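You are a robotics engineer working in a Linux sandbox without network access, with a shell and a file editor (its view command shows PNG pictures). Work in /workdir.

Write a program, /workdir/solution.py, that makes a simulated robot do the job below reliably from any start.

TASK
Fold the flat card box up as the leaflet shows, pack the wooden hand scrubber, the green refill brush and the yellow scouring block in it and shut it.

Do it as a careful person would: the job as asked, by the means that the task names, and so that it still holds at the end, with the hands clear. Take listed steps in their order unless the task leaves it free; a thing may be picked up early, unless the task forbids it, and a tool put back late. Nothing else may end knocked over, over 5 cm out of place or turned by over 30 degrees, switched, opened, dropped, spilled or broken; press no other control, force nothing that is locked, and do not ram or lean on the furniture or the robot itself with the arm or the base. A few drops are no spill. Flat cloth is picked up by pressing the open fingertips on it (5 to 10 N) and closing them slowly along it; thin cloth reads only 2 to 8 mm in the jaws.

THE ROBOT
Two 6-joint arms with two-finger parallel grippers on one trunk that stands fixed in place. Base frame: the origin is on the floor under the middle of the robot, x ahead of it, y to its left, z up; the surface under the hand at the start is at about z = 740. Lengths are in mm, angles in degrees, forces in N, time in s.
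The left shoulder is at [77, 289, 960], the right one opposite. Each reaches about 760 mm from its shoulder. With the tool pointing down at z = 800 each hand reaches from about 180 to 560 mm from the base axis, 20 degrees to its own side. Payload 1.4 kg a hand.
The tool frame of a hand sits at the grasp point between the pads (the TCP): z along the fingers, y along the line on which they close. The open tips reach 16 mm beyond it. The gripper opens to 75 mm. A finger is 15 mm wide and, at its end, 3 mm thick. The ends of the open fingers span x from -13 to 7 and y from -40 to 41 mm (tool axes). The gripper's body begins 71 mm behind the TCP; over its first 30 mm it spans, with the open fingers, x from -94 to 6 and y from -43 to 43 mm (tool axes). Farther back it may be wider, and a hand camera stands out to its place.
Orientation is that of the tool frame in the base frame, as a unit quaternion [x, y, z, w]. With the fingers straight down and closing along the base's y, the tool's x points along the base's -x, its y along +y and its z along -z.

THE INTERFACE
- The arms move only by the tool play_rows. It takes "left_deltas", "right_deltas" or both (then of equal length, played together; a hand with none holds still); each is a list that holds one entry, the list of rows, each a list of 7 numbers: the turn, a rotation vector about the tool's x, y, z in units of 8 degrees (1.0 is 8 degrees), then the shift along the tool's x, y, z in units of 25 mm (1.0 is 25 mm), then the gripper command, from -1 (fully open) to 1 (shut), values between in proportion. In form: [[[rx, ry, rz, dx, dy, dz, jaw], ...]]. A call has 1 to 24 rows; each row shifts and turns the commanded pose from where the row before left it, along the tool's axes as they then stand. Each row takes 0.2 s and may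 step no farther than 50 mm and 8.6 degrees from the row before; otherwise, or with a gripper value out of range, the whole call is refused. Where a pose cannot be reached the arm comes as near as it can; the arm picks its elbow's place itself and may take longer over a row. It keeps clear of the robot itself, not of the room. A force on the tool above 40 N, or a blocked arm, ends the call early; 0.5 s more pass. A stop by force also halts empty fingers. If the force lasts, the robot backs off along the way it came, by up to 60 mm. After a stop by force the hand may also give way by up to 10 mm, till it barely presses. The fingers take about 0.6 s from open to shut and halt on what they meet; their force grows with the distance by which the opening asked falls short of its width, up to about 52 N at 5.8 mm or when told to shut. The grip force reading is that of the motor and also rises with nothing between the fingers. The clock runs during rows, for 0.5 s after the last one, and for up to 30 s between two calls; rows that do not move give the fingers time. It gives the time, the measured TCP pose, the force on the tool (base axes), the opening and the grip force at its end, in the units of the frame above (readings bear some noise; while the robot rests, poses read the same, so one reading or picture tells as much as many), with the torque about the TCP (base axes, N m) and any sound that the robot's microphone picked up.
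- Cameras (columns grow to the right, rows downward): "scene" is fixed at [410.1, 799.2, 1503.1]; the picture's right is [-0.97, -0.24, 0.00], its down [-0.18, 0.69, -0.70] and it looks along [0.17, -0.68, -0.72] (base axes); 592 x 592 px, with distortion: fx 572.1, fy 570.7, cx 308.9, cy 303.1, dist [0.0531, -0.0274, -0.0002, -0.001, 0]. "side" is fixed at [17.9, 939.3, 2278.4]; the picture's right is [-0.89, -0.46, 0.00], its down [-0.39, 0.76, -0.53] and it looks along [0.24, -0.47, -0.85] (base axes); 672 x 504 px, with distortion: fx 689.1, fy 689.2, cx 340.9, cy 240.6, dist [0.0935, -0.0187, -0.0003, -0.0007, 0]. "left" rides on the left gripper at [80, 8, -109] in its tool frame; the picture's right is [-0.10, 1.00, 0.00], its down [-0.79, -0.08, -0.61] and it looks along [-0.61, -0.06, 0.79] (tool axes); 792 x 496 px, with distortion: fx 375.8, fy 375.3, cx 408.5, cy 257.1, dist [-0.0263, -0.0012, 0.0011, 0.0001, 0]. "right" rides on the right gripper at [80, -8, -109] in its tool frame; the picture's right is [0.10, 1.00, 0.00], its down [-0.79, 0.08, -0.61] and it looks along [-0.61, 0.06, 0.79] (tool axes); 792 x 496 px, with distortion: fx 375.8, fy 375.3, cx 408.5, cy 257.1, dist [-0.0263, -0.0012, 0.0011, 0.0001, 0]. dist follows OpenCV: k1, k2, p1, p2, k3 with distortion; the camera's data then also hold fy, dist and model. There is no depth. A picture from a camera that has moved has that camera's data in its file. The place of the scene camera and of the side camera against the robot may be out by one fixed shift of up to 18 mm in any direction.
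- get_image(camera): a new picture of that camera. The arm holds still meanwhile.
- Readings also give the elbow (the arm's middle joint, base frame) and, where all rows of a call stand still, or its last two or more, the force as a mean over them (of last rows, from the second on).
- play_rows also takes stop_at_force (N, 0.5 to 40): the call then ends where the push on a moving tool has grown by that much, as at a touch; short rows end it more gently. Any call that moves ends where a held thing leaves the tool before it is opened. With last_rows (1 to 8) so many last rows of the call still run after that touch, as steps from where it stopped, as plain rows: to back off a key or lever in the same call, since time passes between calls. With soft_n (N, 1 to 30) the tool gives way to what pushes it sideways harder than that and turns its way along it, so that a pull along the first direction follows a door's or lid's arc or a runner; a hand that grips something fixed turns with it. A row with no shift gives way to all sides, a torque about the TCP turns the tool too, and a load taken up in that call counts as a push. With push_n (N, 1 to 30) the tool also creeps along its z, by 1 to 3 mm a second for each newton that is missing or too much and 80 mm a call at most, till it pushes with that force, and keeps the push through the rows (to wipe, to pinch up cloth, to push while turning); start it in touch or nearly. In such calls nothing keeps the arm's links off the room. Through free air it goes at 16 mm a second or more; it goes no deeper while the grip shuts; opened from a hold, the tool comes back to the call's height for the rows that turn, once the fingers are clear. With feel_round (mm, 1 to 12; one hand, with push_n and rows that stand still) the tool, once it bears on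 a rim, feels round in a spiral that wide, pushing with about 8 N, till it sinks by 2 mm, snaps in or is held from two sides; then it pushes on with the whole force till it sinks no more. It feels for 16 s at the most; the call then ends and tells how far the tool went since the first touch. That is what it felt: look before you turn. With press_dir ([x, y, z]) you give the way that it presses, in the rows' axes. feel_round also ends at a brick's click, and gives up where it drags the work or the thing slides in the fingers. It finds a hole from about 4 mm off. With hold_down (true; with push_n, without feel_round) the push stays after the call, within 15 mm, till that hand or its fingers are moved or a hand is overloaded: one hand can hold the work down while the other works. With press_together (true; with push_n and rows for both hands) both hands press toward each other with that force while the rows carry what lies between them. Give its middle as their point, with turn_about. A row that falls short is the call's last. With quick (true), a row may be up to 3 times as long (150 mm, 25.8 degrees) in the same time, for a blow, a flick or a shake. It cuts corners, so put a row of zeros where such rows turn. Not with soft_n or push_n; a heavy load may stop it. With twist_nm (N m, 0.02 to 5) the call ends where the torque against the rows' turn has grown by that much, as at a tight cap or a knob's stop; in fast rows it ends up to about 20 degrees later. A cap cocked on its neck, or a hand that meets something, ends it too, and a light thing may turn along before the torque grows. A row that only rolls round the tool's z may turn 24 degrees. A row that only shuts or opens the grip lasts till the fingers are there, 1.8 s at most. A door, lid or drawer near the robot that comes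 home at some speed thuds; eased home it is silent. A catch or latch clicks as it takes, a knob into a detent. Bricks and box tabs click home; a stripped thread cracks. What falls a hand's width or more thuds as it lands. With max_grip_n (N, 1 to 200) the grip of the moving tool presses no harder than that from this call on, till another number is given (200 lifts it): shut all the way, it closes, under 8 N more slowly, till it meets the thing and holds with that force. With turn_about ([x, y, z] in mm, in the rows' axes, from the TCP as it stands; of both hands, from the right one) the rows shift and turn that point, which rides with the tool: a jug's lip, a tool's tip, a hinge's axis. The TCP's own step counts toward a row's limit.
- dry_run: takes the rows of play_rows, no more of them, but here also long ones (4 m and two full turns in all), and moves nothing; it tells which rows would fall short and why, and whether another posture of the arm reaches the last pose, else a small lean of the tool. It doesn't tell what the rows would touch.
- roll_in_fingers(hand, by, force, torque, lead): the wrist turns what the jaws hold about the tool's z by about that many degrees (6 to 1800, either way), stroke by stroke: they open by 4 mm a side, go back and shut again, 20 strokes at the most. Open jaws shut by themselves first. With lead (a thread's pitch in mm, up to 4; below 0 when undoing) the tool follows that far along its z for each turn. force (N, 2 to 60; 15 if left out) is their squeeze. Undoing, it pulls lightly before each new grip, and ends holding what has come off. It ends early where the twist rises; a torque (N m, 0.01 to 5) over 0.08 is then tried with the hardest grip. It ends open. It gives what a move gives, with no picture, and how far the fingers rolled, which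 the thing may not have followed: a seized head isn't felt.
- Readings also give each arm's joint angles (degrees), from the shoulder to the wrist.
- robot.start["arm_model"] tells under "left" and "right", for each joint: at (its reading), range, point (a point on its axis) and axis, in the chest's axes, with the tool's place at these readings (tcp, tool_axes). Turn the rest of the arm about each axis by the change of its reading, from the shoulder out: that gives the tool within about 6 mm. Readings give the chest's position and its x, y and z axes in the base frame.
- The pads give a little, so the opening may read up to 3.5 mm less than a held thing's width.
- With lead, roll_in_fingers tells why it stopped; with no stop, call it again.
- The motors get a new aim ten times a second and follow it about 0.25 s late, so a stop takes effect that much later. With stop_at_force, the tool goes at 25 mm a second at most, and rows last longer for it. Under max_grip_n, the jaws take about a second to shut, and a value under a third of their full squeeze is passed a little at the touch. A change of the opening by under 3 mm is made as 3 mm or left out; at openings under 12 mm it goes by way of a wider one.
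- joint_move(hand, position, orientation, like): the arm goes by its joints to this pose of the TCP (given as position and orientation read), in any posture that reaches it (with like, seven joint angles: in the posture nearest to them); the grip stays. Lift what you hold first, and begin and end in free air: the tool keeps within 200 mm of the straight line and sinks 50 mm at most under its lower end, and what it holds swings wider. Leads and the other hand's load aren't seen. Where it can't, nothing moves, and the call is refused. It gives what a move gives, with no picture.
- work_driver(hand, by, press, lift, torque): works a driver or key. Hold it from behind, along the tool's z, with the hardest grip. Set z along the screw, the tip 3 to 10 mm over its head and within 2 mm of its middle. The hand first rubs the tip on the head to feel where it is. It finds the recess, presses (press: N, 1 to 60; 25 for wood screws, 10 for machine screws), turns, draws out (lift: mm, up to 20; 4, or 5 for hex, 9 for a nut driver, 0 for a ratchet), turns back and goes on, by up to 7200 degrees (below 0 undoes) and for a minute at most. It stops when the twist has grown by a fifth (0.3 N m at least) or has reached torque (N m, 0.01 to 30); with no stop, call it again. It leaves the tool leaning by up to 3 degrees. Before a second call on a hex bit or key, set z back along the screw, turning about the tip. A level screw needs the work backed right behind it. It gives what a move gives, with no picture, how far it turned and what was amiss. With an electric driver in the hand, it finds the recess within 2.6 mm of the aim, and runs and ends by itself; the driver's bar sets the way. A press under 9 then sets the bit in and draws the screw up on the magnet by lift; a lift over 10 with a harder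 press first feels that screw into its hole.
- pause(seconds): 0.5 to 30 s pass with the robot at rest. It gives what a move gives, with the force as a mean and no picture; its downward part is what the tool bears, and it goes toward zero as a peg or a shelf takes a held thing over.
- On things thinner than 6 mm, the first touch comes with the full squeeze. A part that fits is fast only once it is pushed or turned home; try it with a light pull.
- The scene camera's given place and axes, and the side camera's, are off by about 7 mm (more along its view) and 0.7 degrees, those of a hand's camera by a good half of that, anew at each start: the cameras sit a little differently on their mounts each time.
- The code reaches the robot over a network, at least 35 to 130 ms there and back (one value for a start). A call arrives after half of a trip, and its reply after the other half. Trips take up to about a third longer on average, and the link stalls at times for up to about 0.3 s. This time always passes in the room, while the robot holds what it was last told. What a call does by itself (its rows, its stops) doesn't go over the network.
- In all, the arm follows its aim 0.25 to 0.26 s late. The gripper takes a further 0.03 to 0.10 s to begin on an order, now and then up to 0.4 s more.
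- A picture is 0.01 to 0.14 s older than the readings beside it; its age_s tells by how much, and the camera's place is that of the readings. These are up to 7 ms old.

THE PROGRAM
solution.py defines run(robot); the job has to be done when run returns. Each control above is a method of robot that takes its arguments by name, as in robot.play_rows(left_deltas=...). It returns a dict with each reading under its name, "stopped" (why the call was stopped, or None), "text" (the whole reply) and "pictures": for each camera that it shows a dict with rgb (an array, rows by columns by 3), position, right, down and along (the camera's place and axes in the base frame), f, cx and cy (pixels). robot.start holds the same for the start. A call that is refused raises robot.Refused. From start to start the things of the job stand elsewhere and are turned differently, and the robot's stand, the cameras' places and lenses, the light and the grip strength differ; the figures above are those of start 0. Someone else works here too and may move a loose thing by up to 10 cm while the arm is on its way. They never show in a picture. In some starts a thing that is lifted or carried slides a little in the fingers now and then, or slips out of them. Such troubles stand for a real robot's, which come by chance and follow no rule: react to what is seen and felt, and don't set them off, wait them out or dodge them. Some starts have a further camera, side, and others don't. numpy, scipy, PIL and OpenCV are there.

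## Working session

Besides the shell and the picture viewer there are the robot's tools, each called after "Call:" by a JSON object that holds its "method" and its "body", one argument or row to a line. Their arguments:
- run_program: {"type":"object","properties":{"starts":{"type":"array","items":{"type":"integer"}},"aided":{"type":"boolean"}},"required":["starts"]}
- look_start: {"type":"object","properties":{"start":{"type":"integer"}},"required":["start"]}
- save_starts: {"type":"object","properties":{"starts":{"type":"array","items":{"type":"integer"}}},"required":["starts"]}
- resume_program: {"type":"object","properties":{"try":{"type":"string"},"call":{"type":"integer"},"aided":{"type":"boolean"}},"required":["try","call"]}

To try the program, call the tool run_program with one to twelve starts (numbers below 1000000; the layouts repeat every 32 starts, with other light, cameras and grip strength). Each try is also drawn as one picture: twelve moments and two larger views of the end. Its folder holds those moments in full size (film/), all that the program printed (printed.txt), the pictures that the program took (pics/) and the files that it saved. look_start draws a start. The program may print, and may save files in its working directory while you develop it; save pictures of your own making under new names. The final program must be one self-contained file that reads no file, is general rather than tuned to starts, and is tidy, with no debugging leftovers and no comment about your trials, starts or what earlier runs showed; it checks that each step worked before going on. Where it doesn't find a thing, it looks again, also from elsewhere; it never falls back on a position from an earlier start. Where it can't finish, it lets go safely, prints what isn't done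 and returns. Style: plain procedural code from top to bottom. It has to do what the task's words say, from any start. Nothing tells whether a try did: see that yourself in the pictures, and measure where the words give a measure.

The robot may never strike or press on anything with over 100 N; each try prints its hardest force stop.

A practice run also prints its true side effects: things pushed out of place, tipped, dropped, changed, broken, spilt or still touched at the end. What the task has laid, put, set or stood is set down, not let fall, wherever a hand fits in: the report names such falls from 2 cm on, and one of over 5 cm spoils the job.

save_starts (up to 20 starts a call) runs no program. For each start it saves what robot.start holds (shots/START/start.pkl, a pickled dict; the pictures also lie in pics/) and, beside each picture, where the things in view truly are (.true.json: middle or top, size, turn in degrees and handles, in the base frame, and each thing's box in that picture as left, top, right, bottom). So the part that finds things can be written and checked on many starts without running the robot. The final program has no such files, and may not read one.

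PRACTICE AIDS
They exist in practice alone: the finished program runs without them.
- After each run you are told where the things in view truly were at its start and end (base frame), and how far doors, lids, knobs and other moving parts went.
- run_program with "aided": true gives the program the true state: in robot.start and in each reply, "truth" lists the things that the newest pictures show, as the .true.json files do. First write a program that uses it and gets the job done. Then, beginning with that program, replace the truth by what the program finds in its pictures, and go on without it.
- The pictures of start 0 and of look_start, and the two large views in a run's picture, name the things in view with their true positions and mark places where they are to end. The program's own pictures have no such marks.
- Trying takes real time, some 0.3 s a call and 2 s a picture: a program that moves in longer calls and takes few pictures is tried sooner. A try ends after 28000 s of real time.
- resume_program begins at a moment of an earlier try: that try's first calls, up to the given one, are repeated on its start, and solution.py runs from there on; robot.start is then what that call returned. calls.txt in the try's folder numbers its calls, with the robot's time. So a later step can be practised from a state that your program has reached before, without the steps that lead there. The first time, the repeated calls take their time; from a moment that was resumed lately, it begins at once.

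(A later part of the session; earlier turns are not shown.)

```bash
cd /workdir/dev; cat d_fold.py
```

```text
# ---------------------------------------------------------------- planning a stroke, holding the card down

GOOD, POOR = -1., -2.  # values of a plan: good enough as the box lies, and not to be tried


def plan_stroke(h, poses, gaps, boxes, low, high, cost, skip=(), other=None):
    """The best parameters of a stroke. poses(P) gives the tool's pose at each of the box's states."""
    def score(P):
        T = poses(P[:, None])
        q = joints(h, T)
        jumps = np.abs(np.diff(q, axis=1)).max((1, 2)) > 120
        return (merit(q, clearance(h, q, gaps, boxes, other, skip, False), 5).min(1) - cost(P) - 3 * jumps
                + merit(joints(h, backed(T[:, [0, -1]], 50)), 99).min(1) / 2)

    return search(score, low, high)


def swept_balls(h, poses, gap, force=(0, 0, 0)):
    """The room that an arm takes in these poses, and where it is commanded to be to push with this force."""
    q = joints(h, poses).reshape(-1, 6)
    middles, radii = arm_balls(h, np.vstack([q, q + load_for(h, q, force)]), gap)
    return middles.reshape(-1, 3), np.tile(radii, len(middles))


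def off_table(points):
    return np.maximum(S['edge'] + 15 - points[..., 0], 0) / 10


def plan_hold(h, other, boxes, low, high, aim=(0, 0), leeway=(300, 300), height=CARD):
    """A pose over the blank in which the shut fingertips press down, clear of the other arm and of the panels.
    They must not lean far the way they close, or they catch the card."""
    touched = lying() if height == CARD else FRONT

    def poses(P):
        return shift(vec(P[..., 3], P[..., 4], height)) @ leaning(P) @ shift(-TIP)

    def score(P):
        T = blank_pose() @ poses(P)
        q = joints(h, T)
        every = np.repeat(q[:, None], np.broadcast(*boxes.values()).size, 1)
        tips = np.repeat(apply(T, TIP)[:, None, None], every.shape[1], 1)
        clear = np.minimum(clearance(h, every, 0, boxes, tips=False), box_distance(tips, boxes, touched)[..., 0] - 6).min(1)
        pressed = q + load_for(h, q, -24 * UP)
        strain = np.maximum(np.abs(pressed - q).max(1) / 14 - 1, 0) + 15 * np.maximum(np.abs(T[:, 2, 1]) - .53, 0)
        middles, radii = arm_balls(h, np.array([q, pressed]), 0)
        clear = np.minimum(clear, (body_distance(middles) - radii).min((0, 2)) + 5)
        apart = (arm_distance(middles, other) - radii).min((0, 2))
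        return (merit(q, np.minimum(clear, apart / 2)) + merit(joints(h, backed(T, 70)), 99) + merit(pressed, 99) / 2
                - norm(norm(slack(h, q))) / 25 + .25 - strain + np.minimum(apart / 60 - 1, 0) / 3 - off_table(apply(T, TIP))
                - (norm(P[:, :2]) / 100)**2 - norm((P[:, 3:] - aim) / leeway)**2)

    best, value = search(score, (-50, -50, -180, *low), (50, 50, 180, *high))
    return poses(best), value


def hold(h, spot, against=(0, 0, 0), force=20):
    approach(h, blank_pose() @ spot, 70, 0)
    S[h]['holds'] = T = blank_pose() @ spot
    go(h, backed(T, 6), exact=True)
    q = joints(h, T)
    load = load_for(h, q, -force * UP)
    felt = np.linalg.solve(jacobian(h, q, TIP).T, STIFFNESS * (load + np.clip(load, -FRICTION, FRICTION)))[:3]
    go(h, T, step=2, force=-force * min(1, 25 / norm(felt), 14 / np.abs(load).max()) * UP)
    if norm(against):
        follow(h, [q], load=S[h]['load'] + load_for(h, q, against))
    hand, share = S[h], min(1, 28 / norm(S['reply'][h + '_wrist_force']))
    send(h, [hand['q'] + share * (hand['command'] - hand['q'])] * 2)
    show('holds', h)


def let_go(h):
    T = S[h].pop('holds')
    go(h, shift(4 * UP) @ T, step=2)
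    go(h, stand_off(h, T, 70))


def ease_off(h, poses, gaps=None):
    follow(h, joints(h, poses), gaps, np.linspace(S[h]['load'], 0, len(poses) + 1)[1:])


def pusher(name, points, tilt, lean, flip, reach):
    """Poses in which the jaws close across a panel's crease and a fingertip is at the points. The wrist tilts
    outward and leans along the crease; reach is the fingertip's distance outward from the middle of the jaws."""
    out, sign = outward(name), np.where(flip > 0, 1, -1)
    R = rz(atand(out[1], out[0])) @ ry(tilt) @ rx(lean) @ rz(-90 * sign) @ DOWN
    return shift(points) @ R @ shift(-TIP - vec(0, sign * reach, 0))


def outward(name):
    return (blank_pose() @ CREASES[name])[:3, 0]


def bear(h, T, finger, out, push):
    """Sets a fingertip on the table outside its place in pose T and pushes it inward. Gives the table's felt height."""
    go(h, shift(5 * out + 5 * UP) @ T, exact=True)
    q = joints(h, shift(5 * out - 1.5 * UP) @ T)
    follow(h, [q], load=load_for(h, q, -3 * UP, finger))
    felt = shift((apply(true_pose(h), finger) - apply(T, finger)) * UP)
    show('table', h, finger)
    q = joints(h, felt @ T)
    follow(h, [q, q], load=load_for(h, q, -push * out - [[2], [1]] * UP, finger), tail=1)
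    show('bears', h, finger)
    return felt


def prying_cost(h, name, P, edge):
    """There must be bare table to start from, and neither touch nor push may be lost in the joints' friction."""
    lost, out = slack(h, joints(h, pusher(name, edge, P[..., 0], P[..., 1], P[..., 2], 37.5))), outward(name)
    return (off_table(edge + 8 * out) + np.maximum(1.5 - room_distance(edge + 15 * out) / 18, 0)
            + np.maximum(norm(out @ lost) - 9, 0) / 12 + np.maximum(norm(UP @ lost) - 11, 0) / 12)


def more_push():
    """Each new attempt pries harder, till the third."""
    return 1.5 * (S['attempt'] % 3)


def pry(h, name, P, edge, pushes):
    """Raises a flat panel's edge along these points: the outer finger bears on it and takes it along by friction."""
    out, pushes = outward(name), pushes + more_push()
    poses = pusher(name, edge, P[0], P[1], P[2], 37.5)
    finger = TIP + [0, 37.5 * np.sign(out @ poses[0][:3, 1]), 0]
    travel(h, joints(h, shift(5 * out + 35 * UP) @ poses[0]), 75)
    poses = bear(h, poses[0], finger, out, pushes[0]) @ poses
    q = joints(h, np.concatenate([poses[1:], shift(np.outer([0, 10, 20, 30], out)) @ poses[-1]]))
    follow(h, q, load=load_for(h, q, -np.r_[pushes[1:], pushes[-1] / 2, 0, 0, 0][:, None] * out, finger))
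    show('pried', h, finger, h)


# ---------------------------------------------------------------- the sides and the lid's wings

FLAPS = {}  # width, middle of the straight edge, room along it, where the other hand may hold
for hand_name in HANDS:
    near, far = sorted((-55 * SIDE[hand_name], 15 * SIDE[hand_name]))
    FLAPS[hand_name + ' side'] = 53.5, 0, 25, (near, -55), (far, 55)
    FLAPS[hand_name + ' lid wing'] = 45, -212 * SIDE[hand_name], 12, (near, 165), (far, 255)


def side_poses(name, P, a):
    """The parameters: tilt and lean while prying, which finger, place along the crease, tilt and lean while pushing."""
    points = face(name, state({name: a}), FLAPS[name][0] + np.interp(a, [0, 45], [-4, -12.5]), P[..., 3], .5)
    points[..., 2] = np.maximum(points[..., 2], TABLE + 1.5)
    return pusher(name, points, P[..., 4], P[..., 5], P[..., 2], 17)


def first_angle(name):
    """Where the finger starts behind a panel: on the table, unless the panel stands well up."""
    return S['box'][name] - 22 if S['box'][name] > 35 else 0


def plan_side(h, name, goal):
    width, middle, room, *holding = FLAPS[name]
    a = np.array([0, 40, first_angle(name), 90, goal])
    used, out = np.arange(2 if a[2] else 0, 5), outward(name)
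    run_up = shift(np.outer([6, 0, 0 if a[2] else 14, 0, 0], out))

    def poses(P):
        edge = face(name, state({name: a[:2]}), width, P[..., 3])
        prying = pusher(name, edge, P[..., 0], P[..., 1], P[..., 2], 37.5)
        return (run_up @ np.concatenate([prying, side_poses(name, P, a[2:])], -3))[..., used, :, :]

    def cost(P):
        prying = prying_cost(h, name, P, face(name, state({name: 0}), width, P[:, 3]))
        q = joints(h, poses(P[:, None]))
        middles, radii = arm_balls(h, q, 34)
        cramped = np.clip(46 - q[..., 2], 0, 20) / 15 + np.clip(10 - (body_distance(middles) - radii).min(-1), 0, 15) / 10
        return (((P - [8, 0, 0, middle, 38, 0]) / [30, 50, 99, 100, 50, 60])**2).sum(1) + prying * (not a[2]) + cramped.max(1)

    P, value = plan_stroke(h, poses, np.where(used < 2, 75, 34), state({name: a[used]}),
                           (6, -15, -1, middle - room, 25, -24), (16, 15, 1, middle + room, 45, 24), cost)
    work = swept_balls(h, poses(P)[-2:], 34, -5 * out - 6 * UP)
    if not a[2]:
        work = join(work, swept_balls(h, poses(P)[:2], 75, -12 * out))
    aim, leeway = (0, P[3] * PANELS[name][1][0]), (300, 300 if a[2] else 100)
    spot, held = plan_hold(OTHER[h], work, state({name: a[2:]}), *holding, aim, leeway) if value > POOR else (None, 0)
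    return value + held, h, P, spot


def pushed_angle(name, T, gap):
    """The angle to which the fingertips, at pose T, push a panel from its outer face; gap's sign picks the finger."""
    X = apply(inv(hinge(name)) @ T, [(x, gap / 2 + y * np.sign(gap), 15.5) for x in (-4.2, 6.8) for y in (0, 2.4)])
    return ((atand(X[:, 2], X[:, 0]) + 90) % 360 - 90 + atand(CARD / 2, norm(X[:, ::2]))).max()


def fold_side(name, goal, h, P, spot):
    """Gets a finger under the panel and pushes it over to the goal, from where it springs back."""
    finger, out, aim, felt = TIP + [0, 17 * np.sign(P[2]), 0], outward(name), first_angle(name), np.eye(4)
    hold(OTHER[h], spot, (3 + more_push()) * out)
    approach(h, side_poses(name, P, aim), 55, 34)
    ears = [ear for ear in EARS if PANELS[ear][0] == name and S['box'][ear] < 5]
    S['unsure'] = [([name], ANGLES)] + [(ears, np.arange(-36, 1, 4))] * bool(ears)
    if S['box'][name] < 6:
        pry(h, name, P, face(name, state({name: np.linspace(0, 44, 8)}), FLAPS[name][0], P[3]), np.full(8, 10.))
    if aim:
        go(h, side_poses(name, P, aim), exact=True)
    else:
        start = shift(4 * out) @ side_poses(name, P, 0)
        travel(h, joints(h, shift(15 * out + 25 * UP) @ start), 34)
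        felt = bear(h, start, finger, out, 5)
    force = 3
    for _ in range(16):
        aim = pushed_angle(name, inv(felt) @ true_pose(h), 2 * finger[1])
        debug(' [%.0f %.1fN r%.0f]' % (aim, force, norm(apply(inv(hinge(name)) @ inv(felt) @ true_pose(h), finger)[::2])), end='')
        if aim > goal - 2:
            break
        a = aim + min(goal - aim, 18) * np.array([1, 2, 3]) / 3
        ways = plane(name, state({name: a + np.interp(a, [0, 45], [40, 0])}))[:, :3, 2]
        force = push(h, felt @ side_poses(name, P, a), ways, force, most=12 if goal > 100 else 5, point=finger)
    show('over', h, finger, h)
    ease_off(h, side_poses(name, P, np.linspace(aim, min(aim, 90) - 20, 9)))
    set_gap(h, 60)
    back_off(h, 50)
    S['box'].update({name: max((aim - 18) * 2 / 3, 0), **dict.fromkeys(ears, -14)})
    let_go(OTHER[h])


# ---------------------------------------------------------------- the ears

def ear_poses(name, P, a):
    """The shut fingertips go round low down, but lift the ear over the slots in the base. The parameters are the
    tool's leans and roll, at 0 and at 155."""
    low = apply(inv(CREASES[name]) @ CREASES[PANELS[name][0]], [6, 0, 0])[1]
    points = face(name, state({name: a}), 47, low, 4)
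    points[..., 2] = TABLE + np.interp(a, [45, 95, 115, 150], [8.5, 20, 21, 12])
    late = np.clip(np.asarray(a) / 155, 0, 1)[..., None]
    return shift(points) @ leaning(P[..., :3] * (1 - late) + (P[..., 3:] + P[..., :3] * [0, 0, 1]) * late) @ shift(-TIP)


def plan_ear(h, name, goal):
    """The fingers must meet the ear at its lower edge: higher up they would push the side over instead."""
    a = np.array([-30, 0, 30, 55, 110, goal - 5])
    planes = plane(name, state({name: a, PANELS[name][0]: 88}))
    x0, x1, thick = finger_section(-29)
    corners = [(x, y, -29) for x in (x0, x1) for y in (-thick, thick)]

    def cost(P):
        spare = -apply(inv(planes) @ ear_poses(name, P[:, None], a), corners)[..., 2].max(2)
        return np.maximum([4, 11, 10, 5, -8, -2] - spare, 0).max(1) / 10 + ((P / [120, 120, 999, 90, 90, 400])**2).sum(1)

    P, value = plan_stroke(h, lambda P: ear_poses(name, P, a), 0, None, (-45, -45, -180, -40, -40, -120),
                           (45, 45, 180, 40, 40, 120), cost, [name])
    work = swept_balls(h, ear_poses(name, P, a), 0, 4 * planes[:, :3, 2])
    spot, held = plan_hold(OTHER[h], work, state({name: a[1::2]}), (-70, -120), (70, 160)) if value > POOR else (None, 0)
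    return value + held, h, P, spot


def fold_ear(name, goal, h, P, spot):
    a = np.linspace(S['box'][name] - 20, goal, 31)
    hold(OTHER[h], spot)
    approach(h, ear_poses(name, P, a[0]), 60, 0)
    S['unsure'] = [([PANELS[name][0]], ANGLES[14:25]), ([name], np.arange(-32, 113, 4))]
    path, ways, force = ear_poses(name, P, a), plane(name, state({name: a + 10}))[:, :3, 2], 0
    go(h, path[0], exact=True)
    for i in range(1, 31, 5):
        force = push(h, path[i:i + 5], ways[i:i + 5], force, most=6)
        debug(' [%.0f %.1fN]' % (a[i + 4], force), end='')
    show('over', h, TIP, h)
    ease_off(h, ear_poses(name, P, np.linspace(goal, 60, 14)))
    back_off(h, 60)
    S['box'][name] = 85
    let_go(OTHER[h])


# ---------------------------------------------------------------- the front wall

ROLL = np.array([  # angles of the three panels, fingertip from the inner wall's crease, tilt, opening
    (0, 0, 0, 42, 44, 0), (10, 13, 13, 38, 44, 0), (8, 29, 29, 16, 44, 0), (45, 23, 22, 12, 42, 0),
    (90, 30, 10, 14, 40, 36), (90, 48, 17, 22, 40, 46), (90, 68, 27, 23, 38, 41), (90, 86, 37, 20, 32, 31),
    (90, 98, 47, 17, 22, 21), (90, 98, 62, 21, 12, 17), (90, 98, 54, 38, 0, 27)], float)
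RAISED, ROLLED = 4, 10
FRONT = ('front wall', 'wall top', 'inner wall')
SEATED = dict(zip(FRONT, (90, 84, 96)))
RAISED_STATES = np.array([(wall, top, top / 3) for wall in range(0, 57, 4) for top in range(0, 25, 6)])
ROLLED_STATES = np.array([(wall, *top) for wall in range(34, 59, 6) for top in (
    (10, 0), (20, 2), (30, 3), (42, 4), (56, 4), (70, 4), (84, 6), (52, 18), (57, 35), (57, 51), (45, 66))]
                         + [(90, 70, 108), (90, 84, 96), (0, 0, 0), (4, 8, 0), (16, 8, 0)])


def roll_state(k):
    *angles, radius, tilt, gap = [np.interp(k, np.arange(len(ROLL)), column) for column in ROLL.T]
    return state(dict(zip(FRONT, angles))), radius, tilt, gap


def roll_poses(P, k):
    """The inner finger pushes the inner wall up and over, while the outer one comes to back the front wall.
    It keeps near the inner wall's crease, or that would take all the bend and leave the tabs too high. It rides up
    a wall that is raised for the first time, so it meets one raised before that much higher.
    The parameters: tilt while prying, lean, which finger, place along the crease."""
    box, radius, tilt, gap = roll_state(k)
    radius = radius + np.interp(k, [RAISED, RAISED + 1], [8, 0]) * (roll_begin() == 3)
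    points = face('inner wall', box, radius, P[..., 3], 1.5)
    points[..., 2] = np.maximum(points[..., 2], TABLE + 4)
    return pusher('front wall', points, tilt, P[..., 1], P[..., 2], -gap / 2)


def roll_begin():
    """Where in the roll the wall is taken up, as far as it has sprung back."""
    wall, *top = (S['box'][name] for name in FRONT)
    return 6 if wall > 30 and sum(top) > 75 else 3 if wall > 35 else 0


def roll_start(P, begin):
    out = outward('front wall')
    return shift(40 * out + 7 * UP if begin else 15 * out) @ roll_poses(P, np.full(1, begin))


def plan_roll(h, name, end):
    begin, flat = roll_begin(), state(dict.fromkeys(FRONT, np.zeros(1)))
    k = np.unique(np.clip([0, 2, 3, 5, 7, 10], begin, end))

    def poses(P):
        prying = pusher(name, face(name, flat, 110.7, P[..., 3]), P[..., 0], P[..., 1], P[..., 2], 37.5)
        return np.concatenate([roll_start(P, begin) if begin else prying, roll_poses(P, k)], -3)

    def cost(P):
        prying = prying_cost(h, name, P, face(name, flat, 110.7, P[:, 3]))
        return (((P - [8, 0, 0, 0]) / [30, 40, 99, 60])**2).sum(1) + prying * (not begin)

    P, value = plan_stroke(h, poses, [ROLL[begin, 5] if begin else 75, *ROLL[k, 5]], roll_state(np.r_[begin, k])[0],
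                           (6, -12, -1, -18), (16, 12, 1, 18), cost, FRONT)
    work = swept_balls(h, poses(P), 50, -5 * outward(name) - 2 * UP)
    spot, held = plan_hold(OTHER[h], work, roll_state(k[::2])[0], (-70, 0), (70, 55), (0, 15)) if value > POOR else (None, 0)
    return value + held, h, P, spot, end


def plan_front(h, name, _):
    """Where there is no room to reach the whole roll, the wall is only raised at first: then it needs less."""
    plans = [plan_roll(h, name, ROLLED)]
    if plans[0][0] < GOOD and not roll_begin():
        value, *how = plan_roll(h, name, RAISED)
        plans.append((value + GOOD, *how))
    return max(plans, key=first)


def fold_front(name, _, h, P, spot, end):
    """Raises the front wall, rolls the inner wall over it and seats the tabs. A wall that has sprung back half rolled
    is stood up again by the outer finger."""
    out, begin = outward(name), roll_begin()
    hold(OTHER[h], spot, (1 + more_push()) * out)
    approach(h, roll_start(P, begin)[0], 70, ROLL[begin, 5])
    start, = roll_start(P, begin)
    S['unsure'] = [(FRONT, RAISED_STATES if begin < RAISED else ROLLED_STATES)]
    if face('inner wall', S['box'], 50.7)[2] < TABLE + 9 and not begin:
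        a = np.linspace(0, 22, 13)
        pry(h, name, P, face('inner wall', state(dict.fromkeys(FRONT, a)), 50.7, P[3]), np.interp(a, [2, 10], [10.8, 8.8]))
        go(h, stand_off(h, start, 50), gap=0)
    go(h, start, exact=True)
    go(h, roll_poses(P, begin), step=5)
    force = 2
    for k in range(begin, end):
        steps = k + np.arange(1, 7) / 6
        poses, gaps = roll_poses(P, steps), roll_state(steps)[3]
        if k < RAISED:
            servo(h, poses, gaps, most=9)
        else:
            S['unsure'] = [(FRONT, ROLLED_STATES)]
            # The wall is only just kept upright: pressed inward, it would swing the ears into the inner wall's way.
            inward = -np.outer(np.interp(steps, [4, 6, 8], [3, .5, 3.5]), out)
            force = push(h, poses, np.tile(-UP, (6, 1)), min(force, 5) if k == 9 else force, gaps, 17, beside=inward)
            for _ in range(2):
                if (true_pose(h) - poses[-1])[2, 3] > 4 and force < 17:
                    force = push(h, poses[-1:], -UP[None], force, most=17, beside=inward[-1:])
        show('k%d %.0fN gap %.0f' % (k + 1, force, opening(h)), h, TIP, h if k in ROLL_SHOWS else None)
    if end == ROLLED:
        seat_tabs(h, pusher(name, face(name, state({name: 90}), 11, P[3], -5), 0, P[1], P[2], 0))
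    else:
        ease_off(h, roll_poses(P, np.linspace(end, 2.5, 10)), [0])
        back_off(h, 60)
        S['box'].update(zip(FRONT, (46, 12, 4)))
        S['unsure'] = [(FRONT, RAISED_STATES[np.abs(RAISED_STATES[:, 0] - 22) > 16])]
    let_go(OTHER[h])


def unload(h):
    follow(h, joints(h, true_pose(h)[None]))


def strip(h, foot, grip):
    """Squeezes the two walls together at their foot, then draws the inner one down in a light grip."""
    q = joints(h, foot)
    for gap in (27, 21, 27):
        above = (true_pose(h) - foot)[2, 3]
        if above > 6:
            follow(h, [q] * 3, [gap], load_for(h, q, -min(above / 2, 9) * UP))
            show('down %d' % gap, h)
    unload(h)
    set_gap(h, 0)
    show('squeezed gap %.1f' % opening(h), h, TIP, h)
    if opening(h) < 5:
        raise Setback('the inner wall is not between the fingers')
    set_gap(h, 0, grip)
    q = joints(h, true_pose(h))
    for force in (10, 16, 22):
        if S['clicks'] < 2:
            follow(h, [q] * 3, load=load_for(h, q, -force * UP))
            show('strip %d gap %.1f grip %.0f' % (force, opening(h), S['reply'][h + '_gripper_force']), h, TIP, h)


def seat_tabs(h, foot):
    """Strips the inner wall down till its tabs are heard to click into their slots."""
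    for grip in (10, 14, 7, 12):
        try:
            strip(h, foot, grip)
        except Setback as setback:
            print(setback)
        unload(h)
        if S['clicks'] >= 2:
            S['box'].update(SEATED, **dict.fromkeys(SIDES, 90))
            S.update(seated=True, unsure=[], loose=set())
        if S['seated'] or opening(h) < 5:
            break
        set_gap(h, 16)
        go(h, shift(3 * UP) @ foot, step=5, exact=True)
    set_gap(h, 30)
    back_off(h, 65)


# ---------------------------------------------------------------- moving a panel, or the box, in a pinch

def pinch_poses(name, boxes, P):
    """The fingers on both faces of a panel. The parameters: the tips' distance from its crease, their place along
    the crease, the tool's lean along it, and which way round the hand is."""
    return (plane(name, boxes) @ shift(vec(P[..., 0], P[..., 1], 0)) @ rz(P[..., 2] - 90) @ rx(90)
            @ rz(180 * (P[..., 3] > 0)) @ shift(-TIP))


def plan_pinch(h, name, changes, radius=30, room=45, lean=55):
    boxes = stages(changes, np.r_[0, np.linspace(0, len(changes), 3 * len(changes) + 1)])
    gaps = np.r_[40, np.full(3 * len(changes) + 1, 3)]
    P, value = plan_stroke(h, lambda P: pinch_poses(name, boxes, P), gaps, boxes, (radius, -room, -lean, -1),
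                           (radius, room, lean, 1), lambda P: (P[:, 1] / 150)**2 + (P[:, 2] / 120)**2, [name])
    return value, h, name, P


def lead(h, name, P, changes):
    """Pinches a panel, takes it through these changes of the box and lets it go."""
    away = 55 / cosd(P[2])
    approach(h, pinch_poses(name, S['box'], P), away, 40)
    go(h, pinch_poses(name, S['box'], P), exact=True)
    set_gap(h, 0)
    for change in changes:
        ends = pinch_poses(name, stages([change], [0, 1]), P)
        n = int(max(norm((ends[1] - ends[0])[:3, 3]) / 9, norm(turn_of(inv(ends[0]) @ ends[1])) / 3.5)) + 2
        boxes = stages([change], np.arange(1, n + 1) / n)
        for part in np.array_split(np.arange(n), n // 8 + 1):
            if opening(h) < 1:
                raise Setback(f'the {name} is not between the fingers')
            servo(h, pinch_poses(name, boxes, P)[part], most=6, down=2.5, gain=.6)
            S['box'] = {key: values[part[-1]] for key, values in boxes.items()}
    show('led', h)
    unload(h)
    set_gap(h, 30)
    back_off(h, away)


def standing_sides():
    return [name for name in SIDES if S['box'][name] > 55]


def plan_carry(changes, hands=HANDS):
    return max((plan_pinch(h, name, changes) for h in hands for name in standing_sides()), key=first)


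def carry(changes, h, name, P):
    park(OTHER[h])
    lead(h, name, P, changes)


def plan_upright(h, name, goal):
    return plan_pinch(h, name, [{name: goal}])


def set_upright(name, goal, *how):
    """Folding its ears leaves a side leaning outward."""
    S['unsure'] = [([name], ANGLES[14:25])]
    carry([{name: goal}], *how)


def placed(places):
    return state(dict(zip(PLACE, np.moveaxis(places, -1, 0))))


def route_to(goal):
    """The changes by which the box slides to this place, on a curve that keeps it clear."""
    start = np.array([S['box'][key] for key in PLACE])
    way = np.r_[goal[:2] - start[:2], wrap(goal[2] - start[2])]

    def places(bulge, n):
        t = np.arange(1, n + 1)[:, None] / n
        return start + t * way + sind(180 * t) * bulge[..., None, :]

    def score(bulge):
        room = np.minimum(box_room(placed(places(bulge, 12))), 18)
        return room.min(1) + room.mean(1) - norm(bulge) / 25

    bulge, _ = search(score, (-120, -120, -30), (120, 160, 30))
    debug('  route', start, goal, bulge, box_room(placed(places(bulge, 12))).round())
    return [dict(zip(PLACE, place)) for place in places(bulge, 4 if norm(bulge) > 15 or abs(way[2]) > 40 else 2)]


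def best_place(homes, turns, judge, value):
    """The place near a home that is judged best, or None if none beats the present one's value. The first home is
    preferred. With no value given, any place will do that is well away from the present one."""
    box, best, unit = S['box'], None, np.array([1, 2, .5])
    value, apart = (POOR, 40) if value is None else (value, 0)
    for rank, home in enumerate(homes):
        places = home + np.mgrid[-60:141:20, -60:201:20, -turns:turns + 1:8].reshape(3, -1).T
        places = places[(box_room(placed(places)) > 12) & (norm((places - [box[key] for key in PLACE]) / unit) > apart)]
        for _ in range(10):
            if value > GOOD - .6 * rank or not len(places):
                break
            place = places[norm((places - home) / unit).argmin()]
            places = places[norm((places - place) / unit) > 30]
            S['box'] = placed(place)
            judged, S['box'] = judge(), box
            debug('  place', place, round(judged, 2))
            if judged > value + .1:
                best, value = place, judged
    return best


def drag(goal):
    """Presses the open fingertips on the flat blank and slides it, without turning it."""
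    way = (goal - blank_pose()[:3, 3]) * [1, 1, 0]
    t = np.linspace(0, 1, int(norm(way) / 30) + 2)[:, None]

    def poses(P):
        return shift(t * way) @ blank_pose() @ shift(vec(P[..., 0], P[..., 1], CARD)) @ rz(P[..., 2]) @ DOWN @ shift(-TIP)

    P, value, h = max([(*plan_stroke(h, poses, 75, None, (-45, -40, -180), (45, 120, 180),
                                     lambda P: (norm(P[:, :2] - [0, 40]) / 150)**2), h) for h in HANDS], key=second)
    debug('  drag', h, way, P, round(value, 2))
    if value < POOR:
        raise Setback('no hand can move the box from where it is')
    park(OTHER[h])
    approach(h, poses(P)[0], 70, 75)
    path, force = poses(P), -12 * UP
    go(h, backed(path[0], 5), exact=True)
    go(h, path[0], step=2, force=force)
    for T in [*path[1:], path[-1]]:
        q = line(h, T, 5)
        follow(h, q, load=load_for(h, q, force))
        force = force + .1 * (T - true_pose(h))[:3, 3] * [1, 1, 0]
    slid = true_pose(h) - path[0]
    S['box'].update(x=S['box']['x'] + slid[0, 3], y=S['box']['y'] + slid[1, 3])
    go(h, true_pose(h))
    back_off(h, 70)
    look()


def relocate(homes, judge, value):
    """Slides the box to where the next stroke can be made: by a side wall, with a new grip where one won't do."""
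    if not standing_sides():
        goal = best_place([(470, max(S['box']['y'], 130), S['box']['yaw'])], 0, judge, value)
        return goal is not None and drag(goal)
    goal = best_place(homes, 24, judge, value)
    changes = [] if goal is None else route_to(goal)
    while changes:
        plans = []
        for n in range(len(changes), 0, -1):
            plans.append((*plan_carry(changes[:n]), n))
            if plans[-1][0] > GOOD:
                break
        value, h, name, P, n = max(plans, key=first)
        debug('  carry', h, name, P, n, round(value, 2))
        if value < POOR:
            raise Setback('no hand can move the box from where it is')
        carry(changes[:n], h, name, P)
        changes = changes[n:]
        look()


# ---------------------------------------------------------------- the back wall and the lid's flap

TIPPING = [{'tip': 92, 'back wall': 92}, {'tip': 38, 'back wall': 38}]
TIPPED = np.array([(tip * a, a) for tip in (0, 1) for a in ANGLES[:15]])  # the tray or the lid may be the one to lie
LID_UNSURE = [(['back wall'], ANGLES[:25]), (['lid'], ANGLES[:25]), (['lid flap'], np.arange(-28, 97, 4))]
CREASED = {'back wall': 39, 'lid': 30, 'lid flap': 45}
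SPRUNG = {'back wall': 50, 'lid': 53, 'lid flap': 42}  # open again, after having been pressed down


def plan_tipping(h, *_):
    return plan_carry(TIPPING, [h])


def tip_tray(_, __, *how):
    """Folds the back wall by tipping the tray onto it; the lid stays flat on the table for its wings' sake."""
    S['unsure'] = [(['tip', 'back wall'], TIPPED)]
    carry(TIPPING, *how)


def plan_lowering(h, *_):
    """The tray is laid down only on bare table, and where the lid can be shut."""
    value, *how = plan_carry([{'tip': 0}], [h])
    value += min(box_room(state({'tip': 0})) / 12 - 1, 0) * 2
    if value > POOR:
        box, S['box'] = S['box'], state({'tip': 0, **CREASED})
        value, S['box'] = min(value, max(plan_shut(h)[0] for h in HANDS)), box
    return value, *how


def lower_tray(_, __, *how):
    S['unsure'] = [(['tip'], np.array([0, S['box']['tip']]))]
    carry([{'tip': 0}], *how)


def lid_slope():
    return S['box']['back wall'] + S['box']['lid']


def creasing():
    """The changes that crease lid and flap. A lid that has sunk back is bent farther the next time."""
    return [{'back wall': 45, 'lid': 25}, {'lid': 63 + 7 * min(S['attempt'], 2)}, {'back wall': 38, 'lid': 18, 'lid flap': 95}]


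def plan_flap(h, name, _):
    """The other hand holds the base down; once the box is packed, by the scouring block."""
    value, _, _, P = plan_pinch(h, name, creasing(), 18, 30, 40)
    boxes = stages(creasing(), np.arange(0, 3.1, .5))
    work = swept_balls(h, pinch_poses(name, boxes, P), 20)
    block = np.array(ITEMS['yellow scouring block'][2])
    where = (block - 8, block + 8, block, (300, 300), 21) if S['packed'] else ((-50, -40), (50, 30))
    spot, held = plan_hold(OTHER[h], work, boxes, *where) if value > POOR else (None, 0)
    return value + held, h, P, spot


def fold_flap(name, _, h, P, spot):
    """Creases lid and flap only so far that the flap will press on the inner wall and keep the lid shut."""
    hold(OTHER[h], spot)
    S['unsure'] = LID_UNSURE
    lead(h, name, P, creasing() + [{'back wall': 45, 'lid': 25, 'lid flap': 50}])
    S['box'].update(CREASED)
    let_go(OTHER[h])


def creased(name, tries):
    """The lid must stand high enough for a hand to get behind it."""
    return S['box'][name] > 28 - 2 * tries and lid_slope() > 52 - 2 * tries
```

```bash
cd /workdir/dev; cat k_main.py b_move.py harness.py
```

```text
# ---------------------------------------------------------------- the job

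def withdraw():
    """Takes the load off both hands, frees the fingers and backs them off."""
    for h in sorted(HANDS, key=lambda h: 'holds' in S[h]):
        S[h].pop('holds', None)
        try:
            unload(h)
            if opening(h) > 1:
                set_gap(h, min(opening(h) + 20, 75))
            if apply(true_pose(h), TIP)[2] < TABLE + 110 or clearance(h, S[h]['q'], opening(h)) < 30:
                back_off(h, 70)
        except Setback as setback:
            print(setback)


def recover(setback, chance=0):
    """Gets the hands clear after a setback and finds the box again."""
    print(setback)
    withdraw()
    try:
        look(chance)
    except Setback as another:
        if chance == 3:
            raise
        recover(another, chance + 1)


def work(names, plan, act, goal, homes, done):
    """Works on these creases till done(name, tries) holds for each, looking after every stroke. Where the arms
    can't do any of them as the box lies, or keep failing there, it is moved toward a home; a crease that springs back
    is bent farther."""
    tries, attempts, goals = dict.fromkeys(names, 0), dict.fromkeys(names, 0), dict.fromkeys(names, goal)

    def choose():
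        plans = []
        for name in left:
            plans += [(*plan(h, name, goals[name]), name) for h in HANDS]
            if max(plans, key=first)[0] > GOOD:
                break
        return max(plans, key=first)

    for _ in range(2 * len(names) + 8):
        left = sorted((name for name in names if not done(name, tries[name])), key=attempts.get)
        if not left:
            return
        name, S['attempt'] = left[0], attempts[left[0]]
        try:
            value, *how, name = choose()
            stuck = attempts[name] in (3, 6)
            if value < GOOD or stuck:
                debug('  in place', name, round(value, 2))
                relocate(homes, lambda: choose()[0], None if stuck else value)
                value, *how, name = choose()
            if value < POOR:
                raise Setback(f'the {name} is out of reach')
            debug('==', name, goals[name], *[a for a in how if np.size(a) < 9], round(value, 2))
            S['attempt'] = attempts[name]
            act(name, goals[name], *how)
            tries[name] += 1
            S['doubted'] = 0
            look()
            if goal > 100 and S['box'][name] > 60:
                goals[name] = min(goals[name] + 6, 171)
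        except Setback as setback:
            recover(setback)
        attempts[name] += 1
    if not all(done(name, tries[name]) for name in left):
        raise Setback(f'the {" and the ".join(left)} could not be folded')


def reaches(angle, leeway=4):
    """The test that a crease has got so far; one that springs back each time is let off a little."""
    return lambda name, tries: S['box'][name] > angle - leeway * min(max(tries - 1, 0), 3)


def pack_all():
    """Takes the things in turn, the handiest first. After a setback the box is looked for, and brought back if it has
    been moved."""
    attempts = dict.fromkeys(ITEMS, 0)
    for _ in range(20):
        name = min(attempts, key=lambda name: attempts[name] - 3 * in_box(S[name]) + 1.5 * (best_grasp(name, S[name])[0] < GOOD))
        S['attempt'] = attempts[name]
        attempts[name] += 1
        try:
            if pack_next(name):
                del attempts[name]
        except Setback as setback:
            recover(setback)
            if max(plan_shut(h)[0] for h in HANDS) < GOOD:
                work(['lid'], plan_shut, lambda *_: None, 0, LID_HOME, lambda _, tries: tries)
        if not attempts:
            S['packed'] = True
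            return
    raise Setback(f'the {" and the ".join(attempts)} could not be packed')


EAR_HOME, FRONT_HOME, TIP_HOME = [(405, 100, -95)], [(380, 100, 0)], [(390, 110, -35)]  # where both arms work best
WING_HOME, LID_HOME = [(290, 110, -100), (530, 220, 90)], [(390, 110, -8)]
STEPS = [
    ('folding the sides up', lambda: work(SIDES, plan_side, fold_side, 151, EAR_HOME, reaches(78))),
    ('folding the ears in', lambda: work(EARS, plan_ear, fold_ear, 160, EAR_HOME, reaches(72))),
    ('setting the sides upright', lambda: work(SIDES, plan_upright, set_upright, 93, EAR_HOME, lambda name, tries: tries or S['box'][name] > 83)),
    ('rolling the front wall', lambda: work(['front wall'], plan_front, fold_front, 0, FRONT_HOME, lambda *_: S['seated'])),
    ('folding the back wall', lambda: work(['back wall'], plan_tipping, tip_tray, 0, TIP_HOME, lambda *_: S['box']['tip'] > 20)),
    ('folding the wings in', lambda: work(WINGS, plan_side, fold_side, 167, WING_HOME, reaches(88, 1))),
    ('laying the tray down', lambda: work(['base'], plan_lowering, lower_tray, 0, LID_HOME, lambda *_: not S['box']['tip'])),
    ('folding the flap in', lambda: work(['lid flap'], plan_flap, fold_flap, 0, LID_HOME, creased)),
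    ('packing', pack_all),
    ('shutting the lid', lambda: work(['lid'], plan_shut, shut_lid, 0, LID_HOME, is_shut))]


def run(robot):
    done = 0
    try:
        start_up(robot)
        for _, step in STEPS:
            step()
            done += 1
    except Setback as setback:
        print(f'{setback}. Not done:', ', '.join(name for name, _ in STEPS[done:]))
        withdraw()
    for h in HANDS:
        park(h)

# ---------------------------------------------------------------- moving

def read_pose(h):
    T = shift(S['reply'][h + '_position'])
    T[:3, :3] = Rotation.from_quat(S['reply'][h + '_orientation']).as_matrix()
    return T


def listen(reply):
    S['clicks'] += str(reply.get('heard')).count('click')


def read(reply):
    """Takes in a reply; the pose reading refines the rounded joint angles."""
    S['reply'] = reply
    listen(reply)
    for h in HANDS:
        q = np.delete(reply[h + '_joint angles'], 2)
        T, T0 = read_pose(h), fk(h, q)
        miss = np.r_[(T - T0)[:3, 3], np.radians(turn_of(T @ inv(T0)))]
        weight = np.repeat([10, 1000], 3)
        A = np.vstack([np.radians(jacobian(h, q, np.zeros(3))) * weight[:, None], np.eye(6) * 30])
        S[h]['q'] = q + np.linalg.lstsq(A, np.r_[miss * weight, np.zeros(6)], rcond=None)[0]


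def relax(h):
    """Commands the pose in which the arm stands, as after a stop its last command is unknown. An elbow that has
    gone past straight is bent back."""
    hand, reply = S[h], S['reply']
    hand['command'], hand['load'] = hand['q'].copy() if hand['q'][2] > 14 else ik(h, read_pose(h)), np.zeros(6)
    try:
        read(S['robot'].joint_move(hand=h, position=list(reply[h + '_position']),
                                   orientation=list(reply[h + '_orientation']), like=list(np.insert(hand['command'], 2, 0))))
    except S['robot'].Refused:
        debug('REFUSED')
        read(S['robot'].pause(seconds=.5))


def send(h, commands, gaps=None, retries=3, **options):
    """Plays joint commands, one a row (more where the step is long), with the openings in mm. A stop ends the
    push of both arms, so it is taken up again: by this arm only if that was not what held it up."""
    hand, rows, path = S[h], [], [S[h]['command']]
    for i, q in enumerate(commands):
        q = np.clip(q, LIMITS[:, 0] + [1, 1, -6, 1, 1, 1], LIMITS[:, 1] - 1)
        step = inv(fk(h, path[-1])) @ fk(h, q)
        n = int(max(norm(step[:3, 3]) / 42, norm(turn_of(step)) / 7.5)) + 1
        path += list(np.linspace(path[-1], q, n + 1)[1:])
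        if gaps is not None:
            hand['gap'] = float(gaps[min(i, len(gaps) - 1)])
        T = fk(h, path[-n - 1:])
        for step in inv(T[:-1]) @ T[1:]:
            rows.append(np.r_[turn_of(step) / 8, step[:3, 3] / 25, 1 - hand['gap'] / 37.5].tolist())
    for i in range(0, len(rows), 24):
        hand['command'] = path[min(i + 24, len(rows))]
        read(S['robot'].play_rows(**{h + '_deltas': [rows[i:i + 24]]}, **options))
        debug_reply()
        stopped, text = S['reply']['stopped'] or '', S['reply']['text']
        if stopped or 'out of reach' in text:
            harmless = 'held thing' in stopped or OTHER[h] + ' hand' in stopped if stopped else 'from this posture' in text
            before = [(arm, S[arm]['command'], S[arm]['load']) for arm in (OTHER[h], h)]
            for arm, _, _ in before:
                relax(arm)
            for arm, wanted, load in before:
                share = .8 if arm + ' hand): the force' in stopped else 1
                if retries and (harmless or arm != h):
                    send(arm, [wanted - (1 - share) * load] * 2, retries=retries - 1)
                    S[arm]['load'] = share * load
            if not (harmless and retries):
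                raise Setback(f'the {h} arm was held up')


def load_for(h, q, force, point=TIP):
    """The joints' deflection with which a point of the tool pushes with this force."""
    return (np.asarray(force, float)[..., None] * jacobian(h, q, point)[..., :3, :]).sum(-2) / STIFFNESS


def follow(h, path, gaps=None, load=0., tail=2):
    """Runs through joint positions, with the lag of friction and of a load added in advance."""
    hand, commands = S[h], []
    if not hand['load'].any() and np.abs(hand['command'] - hand['q']).max() > 5:
        debug('  RESYNC', h, hand['command'] - hand['q'])
        relax(h)
    last = hand['q'] - FLEX * hand['load']
    drag = np.clip((hand['command'] - hand['q'] - hand['load']) / FRICTION, -1, 1)
    loads = np.broadcast_to(load, np.shape(path))
    for q, load in zip(path, loads):
        drag = np.clip(drag + (q - last) / .15 + (load - hand['load']) / FRICTION, -1, 1)
        commands.append(q + FRICTION * drag + (1 + FLEX) * load)
        last, hand['load'] = q, load
    send(h, commands + commands[-1:] * tail, gaps)


def settle(h, q):
    """Takes out what is left of the lag, in free air."""
    hand = S[h]
    for _ in range(4):
        if norm(apply(fk(h, q), TIP) - apply(fk(h, hand['q']), TIP)) < 1.2:
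            break
        miss, lag = q - hand['q'], hand['command'] - hand['q']
        command = np.where(lag * np.sign(miss) > .75 * FRICTION, hand['command'] + .9 * miss,
                           q + .85 * FRICTION * np.sign(miss))
        send(h, [np.where(np.abs(miss) < .08, hand['command'], command)] * 2)


def line(h, T, step=15):
    A = true_pose(h)
    swing = np.abs(joints(h, T) - joints(h, A))
    n = int(max(norm((T - A)[:3, 3]) / step, norm(turn_of(inv(A) @ T)) / 6, *swing[:4] / 3)) + 1
    return joints(h, between(A, T, np.arange(1, n + 1) / n))


def go(h, T, step=15, gap=None, force=(0, 0, 0), point=TIP, exact=False):
    """Moves along a straight line; a force builds up on the way, an earlier one fades."""
    path = line(h, T, step)
    load = np.linspace(S[h]['load'], load_for(h, path[-1], force, point), len(path) + 1)[1:]
    follow(h, path, None if gap is None else [gap], load)
    if exact:
        settle(h, path[-1])


def slack(h, q):
    """The force at the fingertips that each joint's friction stands for."""
    return np.linalg.pinv(np.swapaxes(jacobian(h, q, TIP), -1, -2))[..., :3, :] * STIFFNESS * FRICTION


def split_load(h, q, load, point):
    """A load as a force at this point of the tool, and what that leaves over."""
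    force = np.linalg.lstsq(load_for(h, q, np.eye(3), point).T, load, rcond=None)[0]
    return force, np.clip(load - load_for(h, q, force, point), -2, 2)


def lag(h, q, point):
    """How far a point of the tool is from where these joint angles would put it."""
    miss = apply(fk(h, q), point) - apply(fk(h, S[h]['q'] - FLEX * S[h]['load']), point)
    if norm(miss) > 30:
        raise Setback(f'the {h} hand is far off its path')
    return miss


def push(h, poses, ways, force, gaps=None, most=12., point=TIP, beside=(0, 0, 0)):
    """Moves through poses while pushing along these ways, and with a set force beside that. Gives the force that the
    lag at the end calls for."""
    path = joints(h, poses)
    loads, steady = load_for(h, path, ways, point), load_for(h, path, beside, point)
    follow(h, path, gaps, force * loads + steady, tail=1)
    give = ways[-1] @ jacobian(h, path[-1], point)[:3] @ np.radians(loads[-1])
    force = np.clip(force + .8 * lag(h, path[-1], point) @ ways[-1] / give, 0, most)
    follow(h, path[-1:], None, force * loads[-1] + steady[-1], tail=1)
    return force


def servo(h, poses, gaps=None, most=12., down=99., gain=.8, point=TIP):
    """Moves through poses against a load, which is learnt from the lag and kept under most (N), downward
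    under down."""
    path = joints(h, poses)
    force, rest = split_load(h, S[h]['q'], S[h]['load'], point)
    follow(h, path, gaps, load_for(h, path, force, point) + rest, tail=1)
    lag(h, path[-1], point)
    force, rest = split_load(h, path[-1], (1 + gain * FLEX) * S[h]['load'] + gain * (path[-1] - S[h]['q']), point)
    force[2] = max(force[2], -down)
    follow(h, path[-1:], None, load_for(h, path[-1], force * min(1, most / (norm(force) + 1e-6)), point) + rest, tail=1)
    debug(' [%.0fN %.1f]' % (norm(force), opening(h)), end='')


def set_gap(h, gap, grip=200):
    send(h, [S[h]['command']] * 5, [gap], max_grip_n=grip)


def opening(h):
    return S['reply'][h + '_finger_gap']

import os, pickle, time, builtins
np.set_printoptions(suppress=True, linewidth=200, precision=1)
ROLL_SHOWS = (3, 4, 5, 6, 7, 8, 9)
MOCK = os.getcwd() == '/tmp/mock'; T0 = time.time(); TRUTH = {}; COUNT = [0]
def debug(*a, **k):
    if MOCK: return builtins.print(*a, **k)
    with open('log.txt', 'a') as f: builtins.print(*a, **k, file=f)
def print(*a): debug('PRINT', *a)
def debug_reply():
    r = S['reply']
    if r.get('heard') or r['stopped'] or 'out of reach' in r['text']:
        debug('  ODD', r.get('heard'), r['stopped'], [l[:150] for l in r['text'].split('\n') if 'out of reach' in l])
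        if 'thud' in str(r.get('heard')) or r['stopped'] and 'held thing' not in r['stopped']:
            import traceback
            debug('     ', [f.name for f in traceback.extract_stack()[-7:-2]], *[(np.delete(r[h + '_joint angles'], 2), r[h + '_wrist_force']) for h in HANDS])
def take_picture(camera):
    g = S['robot'].get_image(camera=camera); listen(g)
    if TRUTH.get('t') != S['reply']['t']: TRUTH.clear()
    TRUTH.update({t['name']: t for t in g.get('truth', [])}, t=S['reply']['t'])
    return g['pictures'][camera]
def saved(): return {k: v for k, v in S.items() if k not in ('robot', 'reply')}
def checkpoint(name):
    r = S['robot'].pause(seconds=.5); read(r)
def debug_resume(robot):
    import glob, re
    runs = [d for d in glob.glob('/workdir/runs/%s*' % RESUME[0]) if MOCK and d.endswith(RESUME[0]) or not MOCK and os.path.exists(d + '/log.txt') and any(abs(float(t) - robot.start['t']) < .3 for t in re.findall('CHECKPOINT %d (\\S+)' % RESUME[1], open(d + '/log.txt').read()))]
    S.update(pickle.load(open('%s/ck_%d.pkl' % (runs[0], RESUME[1]), 'rb'))); S['robot'] = robot; S.setdefault('attempt', 0); S.setdefault('vacant', []); S.setdefault('fallen', {}); S.setdefault('doubted', 0); S.setdefault('packed', RESUME[1] > 8)
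    if MOCK: robot.mock_sync(S)
    read(robot.start)
    return RESUME[1]
SHORT = {'left side':'LS','right side':'RS','left front ear':'LF','right front ear':'RF','left back ear':'LB','right back ear':'RB','front wall':'FW','wall top':'WT','inner wall':'IW','back wall':'BW','lid':'LID','lid flap':'FL','left lid wing':'LW','right lid wing':'RW'}
def true_box(T, box):
    now = {n: T['flat card box ' + n]['now'] for n in SHORT if 'flat card box ' + n in T}
    seen = {n: T[k]['centre'] for n in PANELS for k in ['flat card box' + (' ' + n) * (n != 'base')] if k in T}
    if len(seen) < 3: return None, now
    K = PLACE + ('tip',) * bool(box['tip']); x0 = np.array([box[k] for k in K], float)
    def f(x):
        Ps = panel_poses({**box, **now, **dict(zip(K, x))})
        return np.concatenate([apply(Ps[n], [*(np.min(PANELS[n][3], 0) + np.max(PANELS[n][3], 0)) / 2, 1.5]) - c for n, c in seen.items()] + [(x - x0) * .01])
    return dict(zip(K, least_squares(f, x0, loss='soft_l1').x)), now
def debug_box(tag, box, angles=True):
    p, now = true_box(TRUTH, box)
    o = '  #%d %s at %.0f %.0f %.0f' % (COUNT[0], tag, *[box[k] for k in PLACE])
    if p: o += ' err %s' % np.array([box[k] - p[k] for k in p])
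    if angles: o += ' ' + ' '.join('%s=%.0f' % (SHORT[n], box[n]) + ('(%.0f)' % now[n] if n in now and abs(now[n] - box[n]) > 2.5 else '') for n in SHORT if abs(box[n]) > .5 or abs(now.get(n, 0)) > 2.5)
    debug(o)
def debug_tight(h, clear, wanted):
    if (clear - wanted).min() < -8: debug('TRAVEL tight', h, clear[::2].round())
_start_up = start_up
def start_up(robot):
    n = debug_resume(robot) if RESUME else _start_up(robot) or checkpoint('0') or 0
    STEPS[:] = [(name, lambda step=step, i=i: (step(), checkpoint(str(i + 1)))) for i, (name, step) in enumerate(STEPS)][n:STOP]
def debug_views(views, worked):
    COUNT[0] += 1
    if MOCK: return
    V = [dict({k: x for k, x in v.items() if k not in ('rgb', 'light', 'warm', 'tone', 'open')}, png=cv2.imencode('.png', v['rgb'])[1]) for v in views]
    pickle.dump(dict(S={k: v for k, v in saved().items() if k != 'clutter'}, views=V, worked=worked, truth=dict(TRUTH)), open('v%03d.pkl' % COUNT[0], 'wb'))
def show(tag, h=None, tip=TIP, cam=None):
    o = '    ' + tag
    if cam and SHOWS and not MOCK:
        pic = take_picture(cam); COUNT[0] += 1
        cv2.imwrite('s%03d_%s.png' % (COUNT[0], tag.split()[0]), pic['rgb'][..., ::-1])
        p, now = true_box(TRUTH, S['box'])
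        if p: o += ' err %s' % np.array([S['box'][k] - p[k] for k in p])
        o += ' ' + ' '.join('%s=%.0f' % (SHORT[n], v) for n, v in now.items() if abs(v - S['box'][n]) > 2.5)
        if h and tag[0] == 'k' and 'inner wall' in now and not S['seated']:
            X = apply(inv(plane('inner wall', state(now))) @ true_pose(h), [TIP + [0, s * opening(h) / 2, 0] for s in (1, -1)])
            o += ' r,off %s' % X[X[:, 2].argmin() if opening(h) < 3 else np.abs(X[:, 2]).argmin(), ::2]
    if h: o += ' tip %s F %s' % (apply(inv(blank_pose()) @ true_pose(h), tip).round(1), (blank_pose()[:3, :3].T @ np.array(S['reply'][h + '_wrist_force'])).round(0))
    debug(o)
```

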